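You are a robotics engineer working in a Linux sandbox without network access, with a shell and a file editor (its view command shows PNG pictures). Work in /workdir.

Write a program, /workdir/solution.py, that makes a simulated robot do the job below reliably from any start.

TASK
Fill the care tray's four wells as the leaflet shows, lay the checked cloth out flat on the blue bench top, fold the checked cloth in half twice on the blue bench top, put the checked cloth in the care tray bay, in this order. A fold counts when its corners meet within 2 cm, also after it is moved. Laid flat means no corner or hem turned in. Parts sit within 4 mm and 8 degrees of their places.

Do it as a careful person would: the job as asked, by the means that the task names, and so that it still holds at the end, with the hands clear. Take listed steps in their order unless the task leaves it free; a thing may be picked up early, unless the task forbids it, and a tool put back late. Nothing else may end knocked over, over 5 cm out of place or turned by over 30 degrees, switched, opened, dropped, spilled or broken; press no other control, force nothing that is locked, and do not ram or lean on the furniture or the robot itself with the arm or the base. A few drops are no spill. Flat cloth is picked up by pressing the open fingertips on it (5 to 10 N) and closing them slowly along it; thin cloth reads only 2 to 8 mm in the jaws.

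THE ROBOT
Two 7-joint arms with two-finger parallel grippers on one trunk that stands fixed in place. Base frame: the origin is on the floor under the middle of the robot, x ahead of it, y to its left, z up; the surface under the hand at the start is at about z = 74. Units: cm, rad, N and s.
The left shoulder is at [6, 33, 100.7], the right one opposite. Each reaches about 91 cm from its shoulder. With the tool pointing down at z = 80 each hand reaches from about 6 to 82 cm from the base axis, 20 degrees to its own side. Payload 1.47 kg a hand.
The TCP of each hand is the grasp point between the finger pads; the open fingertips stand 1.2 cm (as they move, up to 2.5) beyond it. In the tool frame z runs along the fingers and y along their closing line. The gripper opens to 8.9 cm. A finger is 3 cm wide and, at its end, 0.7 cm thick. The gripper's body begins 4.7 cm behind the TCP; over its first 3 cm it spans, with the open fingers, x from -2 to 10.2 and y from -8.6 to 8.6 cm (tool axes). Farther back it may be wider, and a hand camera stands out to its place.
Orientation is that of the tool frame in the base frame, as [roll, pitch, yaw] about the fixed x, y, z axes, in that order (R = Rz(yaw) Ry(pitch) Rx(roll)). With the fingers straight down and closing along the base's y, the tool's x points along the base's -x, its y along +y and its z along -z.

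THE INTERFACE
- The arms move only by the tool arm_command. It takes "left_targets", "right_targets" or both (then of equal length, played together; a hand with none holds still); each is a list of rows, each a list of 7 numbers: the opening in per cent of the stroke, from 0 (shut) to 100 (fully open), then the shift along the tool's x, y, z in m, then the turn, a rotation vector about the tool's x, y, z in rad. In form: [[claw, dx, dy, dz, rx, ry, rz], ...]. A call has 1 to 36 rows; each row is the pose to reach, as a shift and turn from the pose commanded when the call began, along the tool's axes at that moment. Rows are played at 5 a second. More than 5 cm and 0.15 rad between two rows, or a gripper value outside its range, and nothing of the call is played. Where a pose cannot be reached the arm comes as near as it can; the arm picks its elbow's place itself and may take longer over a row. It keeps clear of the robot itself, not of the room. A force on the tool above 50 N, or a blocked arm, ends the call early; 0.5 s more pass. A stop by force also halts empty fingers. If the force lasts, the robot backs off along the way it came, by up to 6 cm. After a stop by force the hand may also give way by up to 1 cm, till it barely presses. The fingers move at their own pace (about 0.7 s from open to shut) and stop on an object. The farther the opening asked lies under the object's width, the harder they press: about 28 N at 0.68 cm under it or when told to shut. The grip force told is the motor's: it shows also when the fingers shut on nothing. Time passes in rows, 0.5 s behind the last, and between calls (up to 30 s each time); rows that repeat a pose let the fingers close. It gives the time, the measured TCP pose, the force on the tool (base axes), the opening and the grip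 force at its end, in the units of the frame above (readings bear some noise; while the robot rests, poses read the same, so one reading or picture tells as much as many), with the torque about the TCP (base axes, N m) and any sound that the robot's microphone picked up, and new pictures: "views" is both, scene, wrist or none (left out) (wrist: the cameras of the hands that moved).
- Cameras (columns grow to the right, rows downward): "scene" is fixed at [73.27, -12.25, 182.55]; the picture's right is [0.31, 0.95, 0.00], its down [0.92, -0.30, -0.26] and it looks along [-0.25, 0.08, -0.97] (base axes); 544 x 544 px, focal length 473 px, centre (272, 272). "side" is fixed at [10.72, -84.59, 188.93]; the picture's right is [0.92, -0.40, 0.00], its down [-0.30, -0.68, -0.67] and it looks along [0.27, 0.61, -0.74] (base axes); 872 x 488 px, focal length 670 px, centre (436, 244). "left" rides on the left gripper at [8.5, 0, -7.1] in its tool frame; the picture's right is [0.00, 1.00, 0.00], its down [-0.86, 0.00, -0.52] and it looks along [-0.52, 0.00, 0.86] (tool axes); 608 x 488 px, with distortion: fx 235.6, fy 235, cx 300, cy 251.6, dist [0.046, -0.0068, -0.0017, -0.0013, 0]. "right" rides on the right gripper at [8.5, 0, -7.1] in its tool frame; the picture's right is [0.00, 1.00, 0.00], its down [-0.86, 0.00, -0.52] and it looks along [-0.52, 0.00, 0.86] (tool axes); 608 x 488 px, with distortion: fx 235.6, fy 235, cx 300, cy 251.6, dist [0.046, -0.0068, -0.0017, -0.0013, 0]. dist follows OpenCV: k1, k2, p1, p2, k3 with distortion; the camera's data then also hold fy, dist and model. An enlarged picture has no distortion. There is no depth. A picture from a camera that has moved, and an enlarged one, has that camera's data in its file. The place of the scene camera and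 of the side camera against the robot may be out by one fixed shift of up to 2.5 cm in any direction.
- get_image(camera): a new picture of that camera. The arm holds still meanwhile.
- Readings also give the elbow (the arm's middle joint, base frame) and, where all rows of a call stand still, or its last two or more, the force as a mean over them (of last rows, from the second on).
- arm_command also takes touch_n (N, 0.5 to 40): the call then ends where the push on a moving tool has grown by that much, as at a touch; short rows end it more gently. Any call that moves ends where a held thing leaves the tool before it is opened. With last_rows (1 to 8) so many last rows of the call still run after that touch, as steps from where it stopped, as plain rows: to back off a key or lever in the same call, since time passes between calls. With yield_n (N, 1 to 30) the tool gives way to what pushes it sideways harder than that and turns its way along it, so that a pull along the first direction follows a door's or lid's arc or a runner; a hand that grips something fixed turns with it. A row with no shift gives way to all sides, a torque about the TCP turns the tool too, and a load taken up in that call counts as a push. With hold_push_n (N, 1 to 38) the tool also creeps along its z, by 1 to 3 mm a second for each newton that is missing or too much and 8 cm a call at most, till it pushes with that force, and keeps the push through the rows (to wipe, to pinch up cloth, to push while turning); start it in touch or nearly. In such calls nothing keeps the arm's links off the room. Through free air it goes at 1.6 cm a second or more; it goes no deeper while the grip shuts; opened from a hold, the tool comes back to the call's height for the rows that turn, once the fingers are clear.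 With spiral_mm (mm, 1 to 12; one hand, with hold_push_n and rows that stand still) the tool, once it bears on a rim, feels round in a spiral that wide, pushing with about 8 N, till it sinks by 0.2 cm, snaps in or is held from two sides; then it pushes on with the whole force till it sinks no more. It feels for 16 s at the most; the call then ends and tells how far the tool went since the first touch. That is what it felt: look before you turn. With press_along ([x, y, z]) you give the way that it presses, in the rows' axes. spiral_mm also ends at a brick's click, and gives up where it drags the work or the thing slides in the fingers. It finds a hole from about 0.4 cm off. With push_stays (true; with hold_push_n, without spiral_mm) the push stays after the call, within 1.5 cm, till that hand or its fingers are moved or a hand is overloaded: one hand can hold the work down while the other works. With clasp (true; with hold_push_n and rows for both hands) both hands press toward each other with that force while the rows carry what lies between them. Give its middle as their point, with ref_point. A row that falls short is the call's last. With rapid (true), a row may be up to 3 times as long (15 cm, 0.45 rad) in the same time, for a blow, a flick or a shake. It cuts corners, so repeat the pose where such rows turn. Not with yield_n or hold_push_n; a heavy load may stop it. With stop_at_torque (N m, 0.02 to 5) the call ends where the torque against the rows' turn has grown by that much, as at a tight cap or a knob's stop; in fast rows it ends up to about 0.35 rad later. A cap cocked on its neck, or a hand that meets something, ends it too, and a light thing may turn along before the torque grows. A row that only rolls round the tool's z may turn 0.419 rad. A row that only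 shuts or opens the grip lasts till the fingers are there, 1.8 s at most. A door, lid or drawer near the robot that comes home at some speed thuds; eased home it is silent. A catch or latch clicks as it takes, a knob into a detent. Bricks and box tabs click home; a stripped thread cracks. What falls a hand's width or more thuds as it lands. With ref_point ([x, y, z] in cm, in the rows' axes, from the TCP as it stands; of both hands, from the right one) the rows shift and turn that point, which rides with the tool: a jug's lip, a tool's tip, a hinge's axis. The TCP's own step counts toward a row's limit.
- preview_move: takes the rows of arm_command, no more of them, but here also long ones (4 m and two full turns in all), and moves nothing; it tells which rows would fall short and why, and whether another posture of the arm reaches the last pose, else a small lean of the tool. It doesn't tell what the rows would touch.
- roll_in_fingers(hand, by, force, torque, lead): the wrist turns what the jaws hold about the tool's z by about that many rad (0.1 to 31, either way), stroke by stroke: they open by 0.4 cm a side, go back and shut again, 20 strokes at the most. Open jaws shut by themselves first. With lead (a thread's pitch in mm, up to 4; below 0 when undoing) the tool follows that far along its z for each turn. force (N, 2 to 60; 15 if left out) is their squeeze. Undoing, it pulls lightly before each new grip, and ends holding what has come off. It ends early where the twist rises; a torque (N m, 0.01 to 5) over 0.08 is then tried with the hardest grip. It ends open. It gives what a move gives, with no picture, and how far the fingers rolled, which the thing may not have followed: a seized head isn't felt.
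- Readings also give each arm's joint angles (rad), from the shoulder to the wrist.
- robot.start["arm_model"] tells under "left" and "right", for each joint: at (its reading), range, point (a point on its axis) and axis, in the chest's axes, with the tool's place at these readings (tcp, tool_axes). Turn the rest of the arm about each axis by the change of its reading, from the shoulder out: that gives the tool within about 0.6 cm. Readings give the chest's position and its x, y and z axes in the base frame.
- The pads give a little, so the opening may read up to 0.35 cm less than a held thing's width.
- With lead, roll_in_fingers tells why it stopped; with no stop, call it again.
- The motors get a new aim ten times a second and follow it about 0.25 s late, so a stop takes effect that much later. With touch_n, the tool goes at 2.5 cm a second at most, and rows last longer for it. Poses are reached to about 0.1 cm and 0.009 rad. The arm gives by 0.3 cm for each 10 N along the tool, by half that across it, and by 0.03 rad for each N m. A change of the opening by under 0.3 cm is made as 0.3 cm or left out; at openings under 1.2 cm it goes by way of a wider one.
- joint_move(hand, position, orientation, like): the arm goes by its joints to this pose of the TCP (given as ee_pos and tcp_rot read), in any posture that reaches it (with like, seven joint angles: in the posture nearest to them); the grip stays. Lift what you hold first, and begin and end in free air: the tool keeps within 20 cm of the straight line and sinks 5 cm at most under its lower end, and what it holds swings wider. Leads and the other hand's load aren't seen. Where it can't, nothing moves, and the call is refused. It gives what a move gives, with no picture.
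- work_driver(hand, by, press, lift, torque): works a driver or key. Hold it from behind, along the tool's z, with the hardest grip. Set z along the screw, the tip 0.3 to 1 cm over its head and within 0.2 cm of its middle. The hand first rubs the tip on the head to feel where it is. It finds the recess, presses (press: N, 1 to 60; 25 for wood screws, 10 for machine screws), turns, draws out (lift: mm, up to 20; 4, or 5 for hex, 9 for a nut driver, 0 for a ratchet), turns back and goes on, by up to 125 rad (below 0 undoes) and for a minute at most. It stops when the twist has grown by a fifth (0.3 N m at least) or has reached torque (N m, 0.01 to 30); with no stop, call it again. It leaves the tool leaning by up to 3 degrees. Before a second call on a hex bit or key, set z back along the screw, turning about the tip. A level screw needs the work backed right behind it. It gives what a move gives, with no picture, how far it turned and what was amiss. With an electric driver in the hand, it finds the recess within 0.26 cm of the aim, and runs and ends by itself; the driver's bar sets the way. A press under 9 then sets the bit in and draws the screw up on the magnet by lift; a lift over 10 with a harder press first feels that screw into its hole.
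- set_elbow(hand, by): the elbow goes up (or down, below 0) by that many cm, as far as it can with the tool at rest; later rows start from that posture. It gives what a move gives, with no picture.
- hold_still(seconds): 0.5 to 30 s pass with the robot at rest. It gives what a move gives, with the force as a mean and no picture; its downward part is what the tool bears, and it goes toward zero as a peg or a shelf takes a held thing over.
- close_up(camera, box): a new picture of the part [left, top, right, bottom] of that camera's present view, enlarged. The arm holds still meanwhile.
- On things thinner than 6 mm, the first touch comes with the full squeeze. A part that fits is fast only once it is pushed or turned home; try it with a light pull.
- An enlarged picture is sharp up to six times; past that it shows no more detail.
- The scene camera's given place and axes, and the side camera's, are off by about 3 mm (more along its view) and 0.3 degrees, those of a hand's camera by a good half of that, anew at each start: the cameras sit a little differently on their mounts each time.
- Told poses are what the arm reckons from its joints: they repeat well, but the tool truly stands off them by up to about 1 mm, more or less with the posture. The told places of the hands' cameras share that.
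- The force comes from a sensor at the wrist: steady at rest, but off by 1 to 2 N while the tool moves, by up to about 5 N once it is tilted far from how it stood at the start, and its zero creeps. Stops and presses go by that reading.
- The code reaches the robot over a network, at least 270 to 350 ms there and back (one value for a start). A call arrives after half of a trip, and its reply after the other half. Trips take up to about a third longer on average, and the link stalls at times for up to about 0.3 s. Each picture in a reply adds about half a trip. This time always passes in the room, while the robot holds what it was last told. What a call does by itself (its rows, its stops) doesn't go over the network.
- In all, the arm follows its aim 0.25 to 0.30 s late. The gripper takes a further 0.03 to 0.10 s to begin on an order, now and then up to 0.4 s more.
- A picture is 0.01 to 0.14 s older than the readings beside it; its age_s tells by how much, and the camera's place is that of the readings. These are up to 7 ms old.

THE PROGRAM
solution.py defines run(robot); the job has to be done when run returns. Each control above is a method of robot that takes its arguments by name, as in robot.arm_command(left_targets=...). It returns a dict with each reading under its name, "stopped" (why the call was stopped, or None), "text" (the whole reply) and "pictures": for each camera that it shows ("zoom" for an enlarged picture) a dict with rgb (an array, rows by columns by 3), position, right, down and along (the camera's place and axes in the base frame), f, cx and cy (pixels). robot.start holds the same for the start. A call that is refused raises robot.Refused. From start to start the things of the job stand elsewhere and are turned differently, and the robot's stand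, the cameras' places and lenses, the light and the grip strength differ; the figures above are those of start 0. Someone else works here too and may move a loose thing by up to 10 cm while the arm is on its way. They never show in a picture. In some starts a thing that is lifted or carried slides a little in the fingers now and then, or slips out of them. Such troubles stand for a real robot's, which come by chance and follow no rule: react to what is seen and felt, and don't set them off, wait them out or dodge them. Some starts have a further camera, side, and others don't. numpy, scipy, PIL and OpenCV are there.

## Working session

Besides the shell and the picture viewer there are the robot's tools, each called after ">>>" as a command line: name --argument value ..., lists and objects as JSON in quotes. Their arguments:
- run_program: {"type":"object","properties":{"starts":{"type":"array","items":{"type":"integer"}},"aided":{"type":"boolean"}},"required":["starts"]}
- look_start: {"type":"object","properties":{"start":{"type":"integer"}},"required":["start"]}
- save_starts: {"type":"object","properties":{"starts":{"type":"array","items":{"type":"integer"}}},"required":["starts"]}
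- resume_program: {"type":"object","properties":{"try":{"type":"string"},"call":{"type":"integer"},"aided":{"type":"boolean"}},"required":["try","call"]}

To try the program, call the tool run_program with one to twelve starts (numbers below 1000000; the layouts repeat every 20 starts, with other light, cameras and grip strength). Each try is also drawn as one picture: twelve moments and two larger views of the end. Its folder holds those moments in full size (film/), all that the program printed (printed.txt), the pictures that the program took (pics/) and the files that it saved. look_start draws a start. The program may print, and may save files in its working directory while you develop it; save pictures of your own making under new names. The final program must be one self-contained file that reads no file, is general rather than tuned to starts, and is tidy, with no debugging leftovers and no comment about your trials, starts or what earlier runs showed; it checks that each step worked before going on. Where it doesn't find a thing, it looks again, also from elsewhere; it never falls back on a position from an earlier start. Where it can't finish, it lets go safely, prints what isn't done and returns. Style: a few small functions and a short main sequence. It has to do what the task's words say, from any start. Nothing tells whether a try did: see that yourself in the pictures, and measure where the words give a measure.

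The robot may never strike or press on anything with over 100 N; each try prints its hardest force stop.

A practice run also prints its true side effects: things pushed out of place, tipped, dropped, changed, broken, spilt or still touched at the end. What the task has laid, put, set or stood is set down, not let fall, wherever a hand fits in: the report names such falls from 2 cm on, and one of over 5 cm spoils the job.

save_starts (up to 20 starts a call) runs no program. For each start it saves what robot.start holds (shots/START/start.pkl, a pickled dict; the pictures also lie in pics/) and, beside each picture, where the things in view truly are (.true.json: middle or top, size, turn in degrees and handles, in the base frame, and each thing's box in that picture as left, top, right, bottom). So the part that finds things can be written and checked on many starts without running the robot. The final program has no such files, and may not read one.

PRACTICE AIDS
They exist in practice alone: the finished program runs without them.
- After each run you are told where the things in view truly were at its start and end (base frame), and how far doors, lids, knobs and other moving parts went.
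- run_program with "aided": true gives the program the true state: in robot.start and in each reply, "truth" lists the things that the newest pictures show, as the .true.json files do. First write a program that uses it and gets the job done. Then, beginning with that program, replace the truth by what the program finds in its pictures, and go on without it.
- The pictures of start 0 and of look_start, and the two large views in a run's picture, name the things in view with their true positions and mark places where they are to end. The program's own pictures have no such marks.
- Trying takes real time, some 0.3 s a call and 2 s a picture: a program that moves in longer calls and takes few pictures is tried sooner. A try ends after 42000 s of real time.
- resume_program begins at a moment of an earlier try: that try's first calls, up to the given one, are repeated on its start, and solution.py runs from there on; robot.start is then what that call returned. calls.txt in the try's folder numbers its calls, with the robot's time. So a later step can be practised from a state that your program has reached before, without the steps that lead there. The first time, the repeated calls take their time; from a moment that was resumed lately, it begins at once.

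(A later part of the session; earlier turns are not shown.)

```bash
cd /workdir && ls && wc -l src/*.py dev/x*.py && cat src/m0_head.py src/m1_motion.py
```

```text
__pycache__
data
dev
last.sh
mk.sh
mont.py
pics
runs
shots
solution.py
src
src_038
src_044
src_048
src_054
src_064
start0
view
    36 src/m0_head.py
   200 src/m1_motion.py
   106 src/m2_view.py
   217 src/m3_find.py
   247 src/m4_fill.py
   152 src/m5_cloth.py
   419 src/m6_spread.py
   154 src/m7_fold.py
    28 dev/x1.py
    28 dev/x10.py
    15 dev/x11.py
    20 dev/x12.py
    19 dev/x13.py
    20 dev/x14.py
    32 dev/x15.py
    19 dev/x16.py
    16 dev/x17.py
    16 dev/x18.py
    28 dev/x19.py
    19 dev/x2.py
    13 dev/x20.py
    18 dev/x3.py
    17 dev/x4.py
    25 dev/x5.py
    10 dev/x6.py
     6 dev/x7.py
     9 dev/x8.py
    22 dev/x9.py
    14 dev/xh.py
  1925 total
"""Fill the care tray, spread the checked cloth, fold it twice and lay it in the tray's bay.

Lengths are in cm, angles in degrees, heights are counted from the bench top.
"""
from collections import namedtuple
from itertools import chain, combinations, islice, product

import cv2
import numpy as np
from scipy import ndimage, optimize, spatial
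from scipy.spatial.transform import Rotation

DEBUG = True
BENCH_Z = 74.0
HANDS = ("left", "right")
SIDE = {"left": 1, "right": -1}
SHOULDER = {"left": np.array([6.0, 33.0, 100.7]), "right": np.array([6.0, -33.0, 100.7])}
FINGERTIP = 2.5      # how far the fingertips stand beyond the TCP
STROKE = 8.88        # the jaws' full opening
LENS = np.array([8.5, 0, -7.0])      # a hand's camera in the tool frame, and its axes
LENS_AXES = np.array([[0, 1, 0], [-0.856, 0, -0.517], [-0.517, 0, 0.856]])

TRAY = np.array([14.6, 11.55])       # half its length and width
RIM, WELL_FLOOR, BAY_FLOOR = 2.8, 1.4, 0.6
BAY, BAY_HALF = np.array([-3.05, 0]), 10.75      # in the tray's frame, like the wells and the block they are in
BLOCK, BLOCK_HALF = np.array([11.2, 0]), np.array([3.4, 11.55])

# The parts in the leaflet's order. Body is the height of the widest stretch, hold that of the fingertips
# in a grasp; rounds are the circles (height, radius) that show from above, the uppermost first.
Part = namedtuple("Part", "name radius height body hold rounds well")
PARTS = (Part("flax oil bottle", 1.8, 9.9, 6.2, 3.6, ((9.8, 1.05), (6.0, 1.8)), (10.9, 8.25)),
         Part("wax tin", 2.5, 3.4, 3.4, 1.5, ((3.3, 2.47), (3.4, 1.9)), (10.9, 2.7)),
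         Part("scouring salt jar", 1.95, 7.0, 7.0, 3.0, ((6.9, 1.9),), (10.9, -2.95)),
         Part("pot brush", 2.2, 7.1, 3.5, 1.6, ((6.5, 1.63), (3.5, 2.2)), (10.9, -8.15)))
BOTTLE, TIN, JAR, BRUSH = PARTS
PLAY = 0.1                           # between a part and the wall of its well


class Trouble(Exception):
    """A step cannot be finished."""


class Undone(Exception):
    """The cloth has to be spread out again."""


# ---------------------------------------------------------------- geometry

def heading(angle):
    return np.array([np.cos(np.radians(angle)), np.sin(np.radians(angle))])


def angle_of(v):
    return float(np.degrees(np.arctan2(v[1], v[0])))


def wrap(angle, period=360):
    return (angle + period / 2) % period - period / 2


def length(v):
    return float(np.linalg.norm(v))


def unit(v):
    return np.asarray(v, float) / max(length(v), 1e-9)


def turned(points, angle):
    """Points in the plane, turned about the origin."""
    return np.asarray(points, float) @ np.array([heading(angle), heading(angle + 90)])


def bearing(hand, xy):
    """The direction in which a place lies from a hand's shoulder."""
    return angle_of(np.asarray(xy[:2]) - SHOULDER[hand][:2])


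def spot(xy, height, yaw, grip, lean=(0, 0)):
    """A hand's pose: where its fingertips are, which way its camera side faces,
    its opening in per cent, and by how much its fingers lean toward x and y."""
    return np.array([xy[0], xy[1], height, yaw, grip, lean[0], lean[1]], float)


def tool_pose(s):
    """The TCP's position and axes at a spot."""
    upright = Rotation.from_euler("xyz", [180, 0, s[3]], degrees=True)
    axes = (Rotation.from_rotvec([s[6], -s[5], 0], degrees=True) * upright).as_matrix()
    return np.array([s[0], s[1], BENCH_Z + s[2]]) - FINGERTIP * axes[:, 2], axes


def reach_left(hand, s, shifts=np.zeros((1, 2))):
    """How much of the arm's reach is to spare at a spot, for each of some shifts of it."""
    position, axes = tool_pose(s)
    arm = position + np.c_[shifts, np.zeros(len(shifts))] - 24.7 * axes[:, 2] - SHOULDER[hand]
    sideways = arm - np.outer(arm @ axes[:, 2], axes[:, 2])
    return 62.5 - np.linalg.norm(arm - 7.6 * sideways / np.linalg.norm(sideways, axis=1, keepdims=True), axis=1)


def reaching(hand, s, level=False):
    """The spot with its fingers leaning outward as far as the arm's reach needs; if level, both tips stay at one height."""
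    s, outward = s.copy(), heading(bearing(hand, s))
    if level:
        outward = heading(s[3]) * np.sign(heading(s[3]) @ outward)
    for _ in range(20 if level else 50):
        if reach_left(hand, s)[0] > 0:
            break
        s[5:] += outward
    return s


def posture(model, chest, position, axes):
    """Joint angles that reach a pose with the elbow up."""
    points = np.array(model["point"]) + chest
    joints = np.array(model["axis"])
    aim = np.radians(angle_of(position - points[0]))
    turn = wrap(np.arctan2(axes[1, 0], axes[0, 0]) - aim, 2 * np.pi)
    low, high = np.array(model["range"]).T + [[0.05], [-0.05]]

    def miss(q):
        tcp = np.array(model["tcp"]) + chest
        tool = np.array(model["tool_axes"]).T
        for i in reversed(range(7)):
            step = Rotation.from_rotvec(joints[i] * (q[i] - model["at"][i])).as_matrix()
            tcp, tool = points[i] + step @ (tcp - points[i]), step @ tool
        return np.r_[(tcp - position) / 30, Rotation.from_matrix(tool @ axes.T).as_rotvec(), 0.02 * q[2]]

    guess = np.array([aim, 0, 0, 1.6, 0, 1.5, -turn]) * [joints[0, 2], 1, 1, 1, 1, 1, joints[0, 2]]
    return optimize.least_squares(miss, np.clip(guess, low, high), bounds=(low, high)).x


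# ---------------------------------------------------------------- moving

class Rig:
    """The robot with its newest readings."""

    def __init__(self, robot):
        self.robot = robot
        self.now = robot.start
        self.lens_error = {h: np.zeros(3) for h in HANDS}
        self.grip = {h: round(100 * min(1, self.opening(h) / STROKE)) * (self.opening(h) > 1.2) for h in HANDS}

    def call(self, control, **arguments):
        reply = getattr(self.robot, control)(**arguments)
        if "left_ee_pos" in reply:
            self.now = reply
        return reply

    def opening(self, hand):
        return self.now[hand + "_opening"]

    def force(self, hand):
        return np.array(self.now[hand + "_force"])

    def pose(self, hand):
        axes = Rotation.from_euler("xyz", self.now[hand + "_tcp_rot"]).as_matrix()
        return np.array(self.now[hand + "_ee_pos"], float), axes

    def at(self, hand):
        """The hand's present spot; its yaw tells how far the wrist is wound up."""
        position, axes = self.pose(hand)
        tip = position + FINGERTIP * axes[:, 2]
        lean = unit(axes[:2, 2]) * np.degrees(np.arccos(np.clip(-axes[2, 2], -1, 1)))
        yaw = angle_of(Rotation.from_rotvec([-lean[1], lean[0], 0], degrees=True).apply(axes[:, 0]))
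        wound = bearing(hand, tip) + SIDE[hand] * np.degrees(self.now[hand + "_joint angles"][6])
        return spot(tip, tip[2] - BENCH_Z, wound + wrap(yaw - wound), self.grip[hand], lean)

    def shifted(self, hand, by=(0, 0), up=0, grip=None):
        s = self.at(hand)
        s[:3] += [by[0], by[1], up]
        s[4] = s[4] if grip is None else grip
        return s

    def rows(self, paths):
        """Paths of spots as the robot takes them: as shifts and turns from where each hand is."""
        rows = {}
        for hand, path in paths.items():
            origin, frame = self.pose(hand)
            rows[hand + "_targets"] = [
                [float(grip), *(frame.T @ (position - origin) / 100).tolist(),
                 *Rotation.from_matrix(frame.T @ axes).as_rotvec().tolist()]
                for grip, position, axes in ((s[4], *tool_pose(s)) for s in path)]
        return rows

    def play(self, paths, **options):
        """Plays one spot a row. True if every hand got to its last one."""
        for first in range(0, len(next(iter(paths.values()))), 36):
            piece = {hand: path[first:first + 36] for hand, path in paths.items()}
            self.grip.update({hand: path[-1][4] for hand, path in piece.items()})
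            if self.call("arm_command", **self.rows(piece), **options)["stopped"]:
                return False
            if "hold_push_n" not in options and any(
                    length(self.pose(hand)[0] - tool_pose(path[-1])[0]) > 0.8 for hand, path in piece.items()):
                return False
        return True

    def paths(self, ways, step, turn):
        """Fills in between each hand's spots, keeping the hands in step with each other."""
        last = {hand: self.at(hand) for hand in ways}
        paths = {hand: [] for hand in ways}
        for targets in zip(*ways.values()):
            goal = {hand: reaching(hand, s) for hand, s in zip(ways, targets)}
            count = 1
            for hand, s in goal.items():
                s[3] = bearing(hand, s) + wrap(s[3] - bearing(hand, s))
                change = s - last[hand]
                count = max(count, length(change[:3]) / step, (abs(change[3]) + length(change[5:])) / turn)
            shares = np.linspace(0, 1, int(np.ceil(count)) + 1)[1:]
            for hand, s in goal.items():
                paths[hand] += [last[hand] + share * (s - last[hand]) for share in shares]
            last = goal
        return paths

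    def move(self, ways, step=4.0, rest=0, **options):
        """Takes each hand through its list of spots."""
        return self.play({hand: path + path[-1:] * rest for hand, path in self.paths(ways, step, 7.5).items()}, **options)

    def can_move(self, ways):
        try:
            reply = self.call("preview_move", **self.rows(self.paths(ways, 40, 60)))
        except self.robot.Refused as e:
            if DEBUG: print('   preview refused', str(e)[:150])
            return False
        if DEBUG: print('   preview', reply['text'][:260].replace('\n', ' '))
        return not any("short" in name for name in reply)

    def swing(self, hand, s):
        """Takes a hand to a spot by its joints, which also brings the elbow back up."""
        position, axes = tool_pose(reaching(hand, s))
        like = posture(self.robot.start["arm_model"][hand], np.array(self.now["chest position"]), position, axes)
        try:
            self.call("joint_move", hand=hand, position=position.tolist(), like=like.tolist(),
                      orientation=Rotation.from_matrix(axes).as_euler("xyz").tolist())
        except self.robot.Refused:
            return False
        return self.grip[hand] == s[4] or self.move({hand: [s]})
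```

```bash
cd /workdir && cat src/m7_fold.py && cat dev/xh.py dev/x20.py dev/dbg.py dev/r.py
```

```text
# ---------------------------------------------------------------- folding the cloth and putting it away

# The fingertips' course over the middle of the tray's left wall: how far past it, how high, and how far the wrist leads.
LEFT_WALL = (BAY[0] - 0.3, TRAY[1] + 0.3)
OVER_THE_RIM = ((-8.2, 19, 0), (-8.2, 15.5, 0), (1.8, 7, 20), (9.2, 7, 20), (15.2, 3.1, 20), (17.7, 1.9, 20))


def middle_lines(cloth):
    """The two lines that halve an oblong cloth, each by its ends, the shorter one first."""
    corners = cloth.oblong()[0]
    middles = (corners + np.roll(corners, 1, axis=0)) / 2
    return sorted((middles[::2], middles[1::2]), key=lambda ends: length(ends[0] - ends[1]))


def first_fold_plans(things, cloth):
    """The first fold is laid aslant, to leave both arms room at the short line of the second."""
    for (a, b), turn in product(middle_lines(cloth), (90, -90)):
        along = unit(b - a)
        pinches = (Pinch(xy, angle_of(along) + turn, 45) for xy in (a + 2 * along, b - 2 * along))
        yield from pair_plans(things, *pinches, FIRST_FOLD, (60, -60, 53, -53))


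def second_fold_plans(things, cloth, crease_side):
    """The second fold is laid with its crease toward the robot."""
    hems, crease = sorted(middle_lines(cloth)[0], key=lambda xy: xy @ heading(crease_side))
    along = unit(crease - hems)
    for facing in angle_of(along) + np.array([90, -90]):
        pinches = (Pinch(xy, facing, 55) for xy in (crease - 2 * along, hems + 2.4 * along))
        yield from (plan for plan in pair_plans(things, *pinches, SECOND_FOLD, (15, 0, 30)) if heading(plan.direction)[0] < 0)


def spread(rig, things):
    """Works on the cloth till it lies flat where it can be folded, and returns it."""
    spreader = Spreader()
    for _ in range(30):
        cloth = look_at_cloth(rig, things)
        if not spreader.smooth(rig, things, cloth):
            if cloth.lies_folded(0) and first_possible(rig, first_fold_plans(things, cloth)):
                return cloth
            spreader.lift(rig, things, cloth)
    raise Undone("the cloth does not lie flat")


def fold(rig, things, cloth, crease_side=None):
    """Lifts the cloth by its middle line, so that its halves hang together, and lays it down.
    Returns it and which way its new crease faces."""
    first = crease_side is None
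    for _ in range(4):
        plan = first_possible(rig, first_fold_plans(things, cloth) if first else second_fold_plans(things, cloth, crease_side))
        if not plan:
            break
        done = relay(rig, things, plan)
        if DEBUG: say('FOLD%d' % (2 - first) + ('' if done else ' FAILED'), plan.direction); folded(rig, plan)
        cloth = look_at_cloth(rig, things)
        if done and (cloth.lies_folded(1) if first else cloth.has_size(2, leeway=2.5)):
            return cloth, plan.direction
        if not (cloth.lies_folded(0) if first else cloth.has_size(1, leeway=2)):
            break
    raise Undone("the cloth is not folded")


def scoop(rig, things, cloth, crease_side):
    """Closes the right hand on the middle of the crease, with one finger beyond it, and lifts the cloth till it hangs."""
    crease, opposite = max((ends[::order] for ends in middle_lines(cloth) for order in (1, -1)),
                           key=lambda ends: ends[0] @ heading(crease_side))
    outward = unit(crease - opposite)
    crease = crease + outward * max((xy - crease) @ outward for xy in cloth.outline if abs(cross(xy - crease, outward)) < 2)
    beyond = np.clip(abs(things.tray.distance(crease, BAY, BAY_HALF)) - 1.2, 0.3, 1.6)
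    yaw = things.tray.turn + wrap(angle_of(outward) + 90 - things.tray.turn, 180)
    grasp = spot(crease + (beyond - 2.4) * outward, 0.9, yaw, 54, -5 * outward)
    lifting = [spot(crease - 3.2 * outward, 4, yaw, 0), spot(crease - 7 * outward, 19, yaw, 0)]
    return (rig.move({"right": [grasp + [0, 0, 15, 0, 0, 0, 0]]})
            and pinch_up(rig, {"right": reaching("right", grasp, level=True)}, 0.3, -2.4 * outward)
            and rig.move({"right": lifting}, step=2.5))


def draw_over_rim(rig, things, cloth, crease_side, way):
    """Draws the folded cloth over the tray's left wall, out of the bay (1) or into it (-1). Each layer hangs free at
    the wall, so that they all come to lie taut and their corners meet. Returns which way the crease then faces, or None."""
    park(rig, "left")
    if things.tray.distance(cloth.centre) > 0:
        survey(rig, things)
    ahead = way * heading(things.tray.turn + 90)
    course = [spot(things.tray.place(LEFT_WALL) + past * ahead, height, things.tray.turn, 0, -lead * ahead)
              for past, height, lead in OVER_THE_RIM]
    done = scoop(rig, things, cloth, crease_side) and rig.move({"right": course[:1]}, step=2.5, rest=2)
    if DEBUG: cc(rig, 'hang'); info(rig, ['right'])
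    done = done and rig.move({"right": course[1:]}, step=2.5) and holding(rig, ["right"])
    if done:
        things.cloth = course[-1][:2] - 6 * ahead
    elif 0.08 < rig.opening("right") < 1.5:
        rig.move({"right": [rig.shifted("right", up=1.9 - rig.at("right")[2])]}, step=0.5, touch_n=5)
    if DEBUG: say(('OUT' if way > 0 else 'IN') + ('' if done else ' FAILED'), rig.opening('right'))
    let_go(rig, ["right"], 30)
    return angle_of(ahead) if done else None


def stow(rig, things, cloth, crease_side):
    """Squares the folded cloth up on the bench, and then lays it in the bay."""
    squared = False
    for _ in range(7):
        laid = draw_over_rim(rig, things, cloth, crease_side, -1 if squared else 1)
        cloth = look_at_cloth(rig, things)
        if not cloth.has_size(2, leeway=2.5):
            break
        if laid is not None:
            crease_side, neat = laid, cloth.lies_folded(2)
            if squared and neat and things.tray.distance(cloth.outline, BAY, BAY_HALF).max() < 0.3:
                return
            squared = neat and things.free_bench(cloth.outline).min() > -0.5
    raise Undone("the cloth does not lie folded in the bay")


def put_cloth_away(rig, things):
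    for attempts_left in (3, 2, 1, 0):
        try:
            cloth = spread(rig, things)
            cloth, crease_side = fold(rig, things, cloth)
            cloth, crease_side = fold(rig, things, cloth, crease_side)
            return stow(rig, things, cloth, crease_side)
        except Undone as undone:
            if DEBUG: say('UNDONE')
            if not attempts_left:
                raise Trouble(undone)


# ---------------------------------------------------------------- the job

def fill_tray(rig, things):
    for part in PARTS:
        if part not in things.placed:
            fill_well(rig, things, part)


def run(robot):
    rig, things = Rig(robot), Things()
    try:
        park(rig, "left")
        survey(rig, things)
        calibrate(rig, things)
        fill_tray(rig, things)
        if DEBUG: say('filled', _n[0], rig.now['t'])
        put_cloth_away(rig, things)
        things.placed = {part for part in PARTS if seated(rig, things, part)}
        if DEBUG: say('SEATED', len(things.placed))
        fill_tray(rig, things)
        print("Done: the wells are filled and the folded cloth lies in the bay.")
    except Trouble as trouble:
        print("Not done:", trouble)
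        if DEBUG: say('TROUBLE', trouble)
    for hand in HANDS:
        park(rig, hand)
ROUNDS=10
def K(rig): return np.array(tr(rig)["own_corners"])
np.set_printoptions(linewidth=200,suppress=True); _s=say
def say(*a): _s(*[np.round(x,1).tolist() if hasattr(x,"tolist") and x.dtype!=bool else x for x in a])
def peek(rig,h,box=(170,170,430,370)): rig.call('close_up',camera=h,box=list(box))
def begin(robot):
    import pickle
    rig=Rig(robot); T=Things()
    robot.start['pictures']={h:dict(cx=300,cy=251.6,f=235.6,rgb=np.zeros((488,608,3))) for h in HANDS}
    if 'arm_model' not in robot.start: robot.start['arm_model']=ARM
    t=[t for t in robot.start['truth'] if t['name']=='blue bench top'][0]; b=np.array(t.get('top',t.get('centre'))[:2])
    T.tray=Tray(b+(-16.4,-33),0); T.near_edge=b[0]-34; T.left_edge=b[1]+62; T.leaflet=(b[0]+12.5,b[1]-9); T.note_placed(PARTS)
    return rig,T
ARM={'left': {'at': [0.69551, -0.24819, -0.24295, 2.03872, -0.06091, 1.34425, -2.66826], 'range': [[-3.05433, 3.05433], [-2.02458, 2.05949], [-3.05433, 3.05433], [-0.05236, 3.15905], [-3.05433, 3.05433], [-1.65806, 3.10669], [-3.05433, 3.05433]], 'point': [[6.0, 33.0, 0.0], [6.0, 33.0, 0.0], [0.47, 37.61, 28.4], [5.07, 35.42, 29.65], [36.54, 19.83, 29.51], [36.54, 19.83, 29.51], [43.31, 16.36, 19.81]], 'axis': [[0.0, 0.0, -1.0], [0.6408, 0.7677, 0.0], [0.1886, -0.1574, -0.9694], [0.443, 0.8946, -0.0591], [-0.8673, 0.4443, 0.2244], [0.456, 0.89, 0.0002], [-0.0002, -0.0001, 1.0]], 'slides': [False, False, False, False, False, False, False], 'tcp': [43.31, 16.36, 4.83], 'tool_axes': [[-1.0, 0.0001, -0.0002], [0.0001, 1.0, 0.0001], [0.0002, 0.0001, -1.0]]}, 'right': {'at': [1.44443, -0.39863, -0.86272, 2.06106, -0.30683, 1.35734, -2.45201], 'range': [[-3.05433, 3.05433], [-2.02458, 2.05949], [-3.05433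, 3.05433], [-0.05236, 3.15905], [-3.05433, 3.05433], [-1.65806, 3.10669], [-3.05433, 3.05433]], 'point': [[6.0, -33.0, 0.0], [6.0, -33.0, 0.0], [4.57, -44.28, 27.0], [8.92, -41.66, 28.33], [37.45, -21.19, 28.31], [37.45, -21.19, 28.31], [43.32, -16.35, 18.62]], 'axis': [[0.0, 0.0, 1.0], [-0.992, 0.126, 0.0], [-0.0489, -0.385, 0.9216], [-0.557, 0.7764, 0.2948], [0.7544, 0.6215, -0.2113], [-0.6359, 0.7718, -0.0005], [0.0007, 0.0, -1.0]], 'slides': [False, False, False, False, False, False, False], 'tcp': [43.33, -16.35, 3.64], 'tool_axes': [[-1.0, 0.0004, -0.0007], [0.0004, 1.0, 0.0], [0.0007, 0.0, -1.0]]}}
_pu=pinch_up
def pinch_up(rig,spots,th=0.08,drift=(0,0)):
    ok=_pu(rig,spots,th,drift)
    if th==0.3: say('scoop',rig.opening('right')); ok and peek(rig,'right',(200,170,400,340))
    return ok
def run(robot):
    rig,T=begin(robot); T.cloth=K(rig)[:,:2].mean(0)
    cloth=look_at_cloth(rig,T)
    try:
        cloth,side=fold(rig,T,cloth,240)
        stow(rig,T,cloth,side); say('STOWED')
        draw_over_rim(rig,T,look_at_cloth(rig,T),270,1); look_at_cloth(rig,T)
    except Undone as u: say(u)
# ---- debugging helpers (not part of the final program)
import builtins
def print(*a):
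    with open('log.txt','a') as f: builtins.print(*a,file=f)
def say(*a):
    print(*a); builtins.print(*a,end='; ')
def err(rig,part,well):
    try:
        t=tr(rig,part.name); print('  TRUE',part.name,np.round(np.array(t['centre'][:2])-well,2),'foot',t['foot_top_z'][0],'tilt',t['tilt'],'t',rig.now['t'])
    except Exception as e: pass
_call=Rig.call
_n=[0]
def _dbg_call(self,control,**a):
    _n[0]+=1; r=_call(self,control,**a)
    if r.get('truth'): self.truth=r['truth']
    if r.get('stopped'): print('   STOP call %d t=%s'%(_n[0],r.get('t')),r['stopped'][:90])
    sh=[k+': '+str(v)[:110] for k,v in r.items() if 'short' in k]
    if sh and control!='preview_move': print('   SHORT',sh)
    return r
Rig.call=_dbg_call
def tr(rig,name='checked cloth'):
    return [t for t in getattr(rig,'truth',None) or rig.robot.start['truth'] if t['name']==name][0]
def cc(rig,tag=''):
    if 'truth' not in rig.robot.start: return
    c=tr(rig); print('  ',tag,'t',rig.now['t'],'corners',c['own_corners'],'open',c['lies_open'],'top',c['top_z']); return np.array(c['own_corners'])[:,:2]
def info(rig,hs=HANDS,tag=''):
    for h in hs: print('  ',tag,h,np.round(rig.at(h),1).tolist(),'F',rig.now[h+'_force'],'open',rig.opening(h),'ff',rig.now[h+'_finger_force'],'q',np.round(rig.now[h+'_joint angles'],1).tolist())
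def fz(rig,hs=HANDS):
    for h in hs: rig.call('close_up',camera=h,box=[200,190,400,340])
def top(rig,h,xy):
    a=bearing(h,xy)
    if not rig.move({h:[spot(np.array(xy)-10.3*heading(a),30.4,a,100,31*heading(a))]}): print('top short')
    return rig.call('close_up',camera=h,box=[130,30,470,310])['pictures']['zoom']
def mism(k):
    d=lambda i,j: length(k[i,:2]-k[j,:2])
    return min((max(d(0,1),d(2,3)),max(d(0,3),d(1,2)))), max(d(i,j) for i in range(4) for j in range(i))
def show(rig,cloth,things):
    import pickle
    try: t=tr(rig); k=np.array(t['own_corners']); op=t['lies_open']
    except Exception: k=np.zeros((4,3)); op=None
    c,g=cloth.oblong(); m=mism(k)
    print('LOOK call',_n[0],'t',rig.now['t'],'area %.1f'%(100*cloth.share),'true',op,k.tolist(),'sides',np.linalg.norm(c-np.roll(c,1,0),axis=1).round(1),'gaps',g.round(1),'mism %.1f %.1f'%m,'blunt',cloth.bluntness().round(1),'even %.2f'%cloth.evenness())
    builtins.print('%d: %.0f%%'%(_n[0],100*cloth.share)+(' (%.1f)'%(m[1] if m[1]<5 else m[0]) if 0<m[0]<5 else ''),end=' ')
    if len(_looks)>=ROUNDS: raise Trouble('debug cap')
    _looks.append(dict(call=_n[0],true=k,pic=_last[0],centre=cloth.centre,op=op,tray=tuple(things.tray))); pickle.dump(_looks,open('looks.pkl','wb'))
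_looks=[]; _last=[None]
_snap=snapshot
def snapshot(*a,**k):
    _last[0]=v=_snap(*a,**k); _last[0]=dict(v.__dict__,rgb=v.rgb.astype('u1')); return v

def folded(rig,plan):
    if 'truth' not in rig.robot.start: return
    k=np.array(tr(rig)['own_corners']); print('  FOLDED ahead/side/z',np.c_[turned(k[:,:2]-plan.middle,-plan.direction),k[:,2]-74].round(1).tolist())
ROUNDS=40
```

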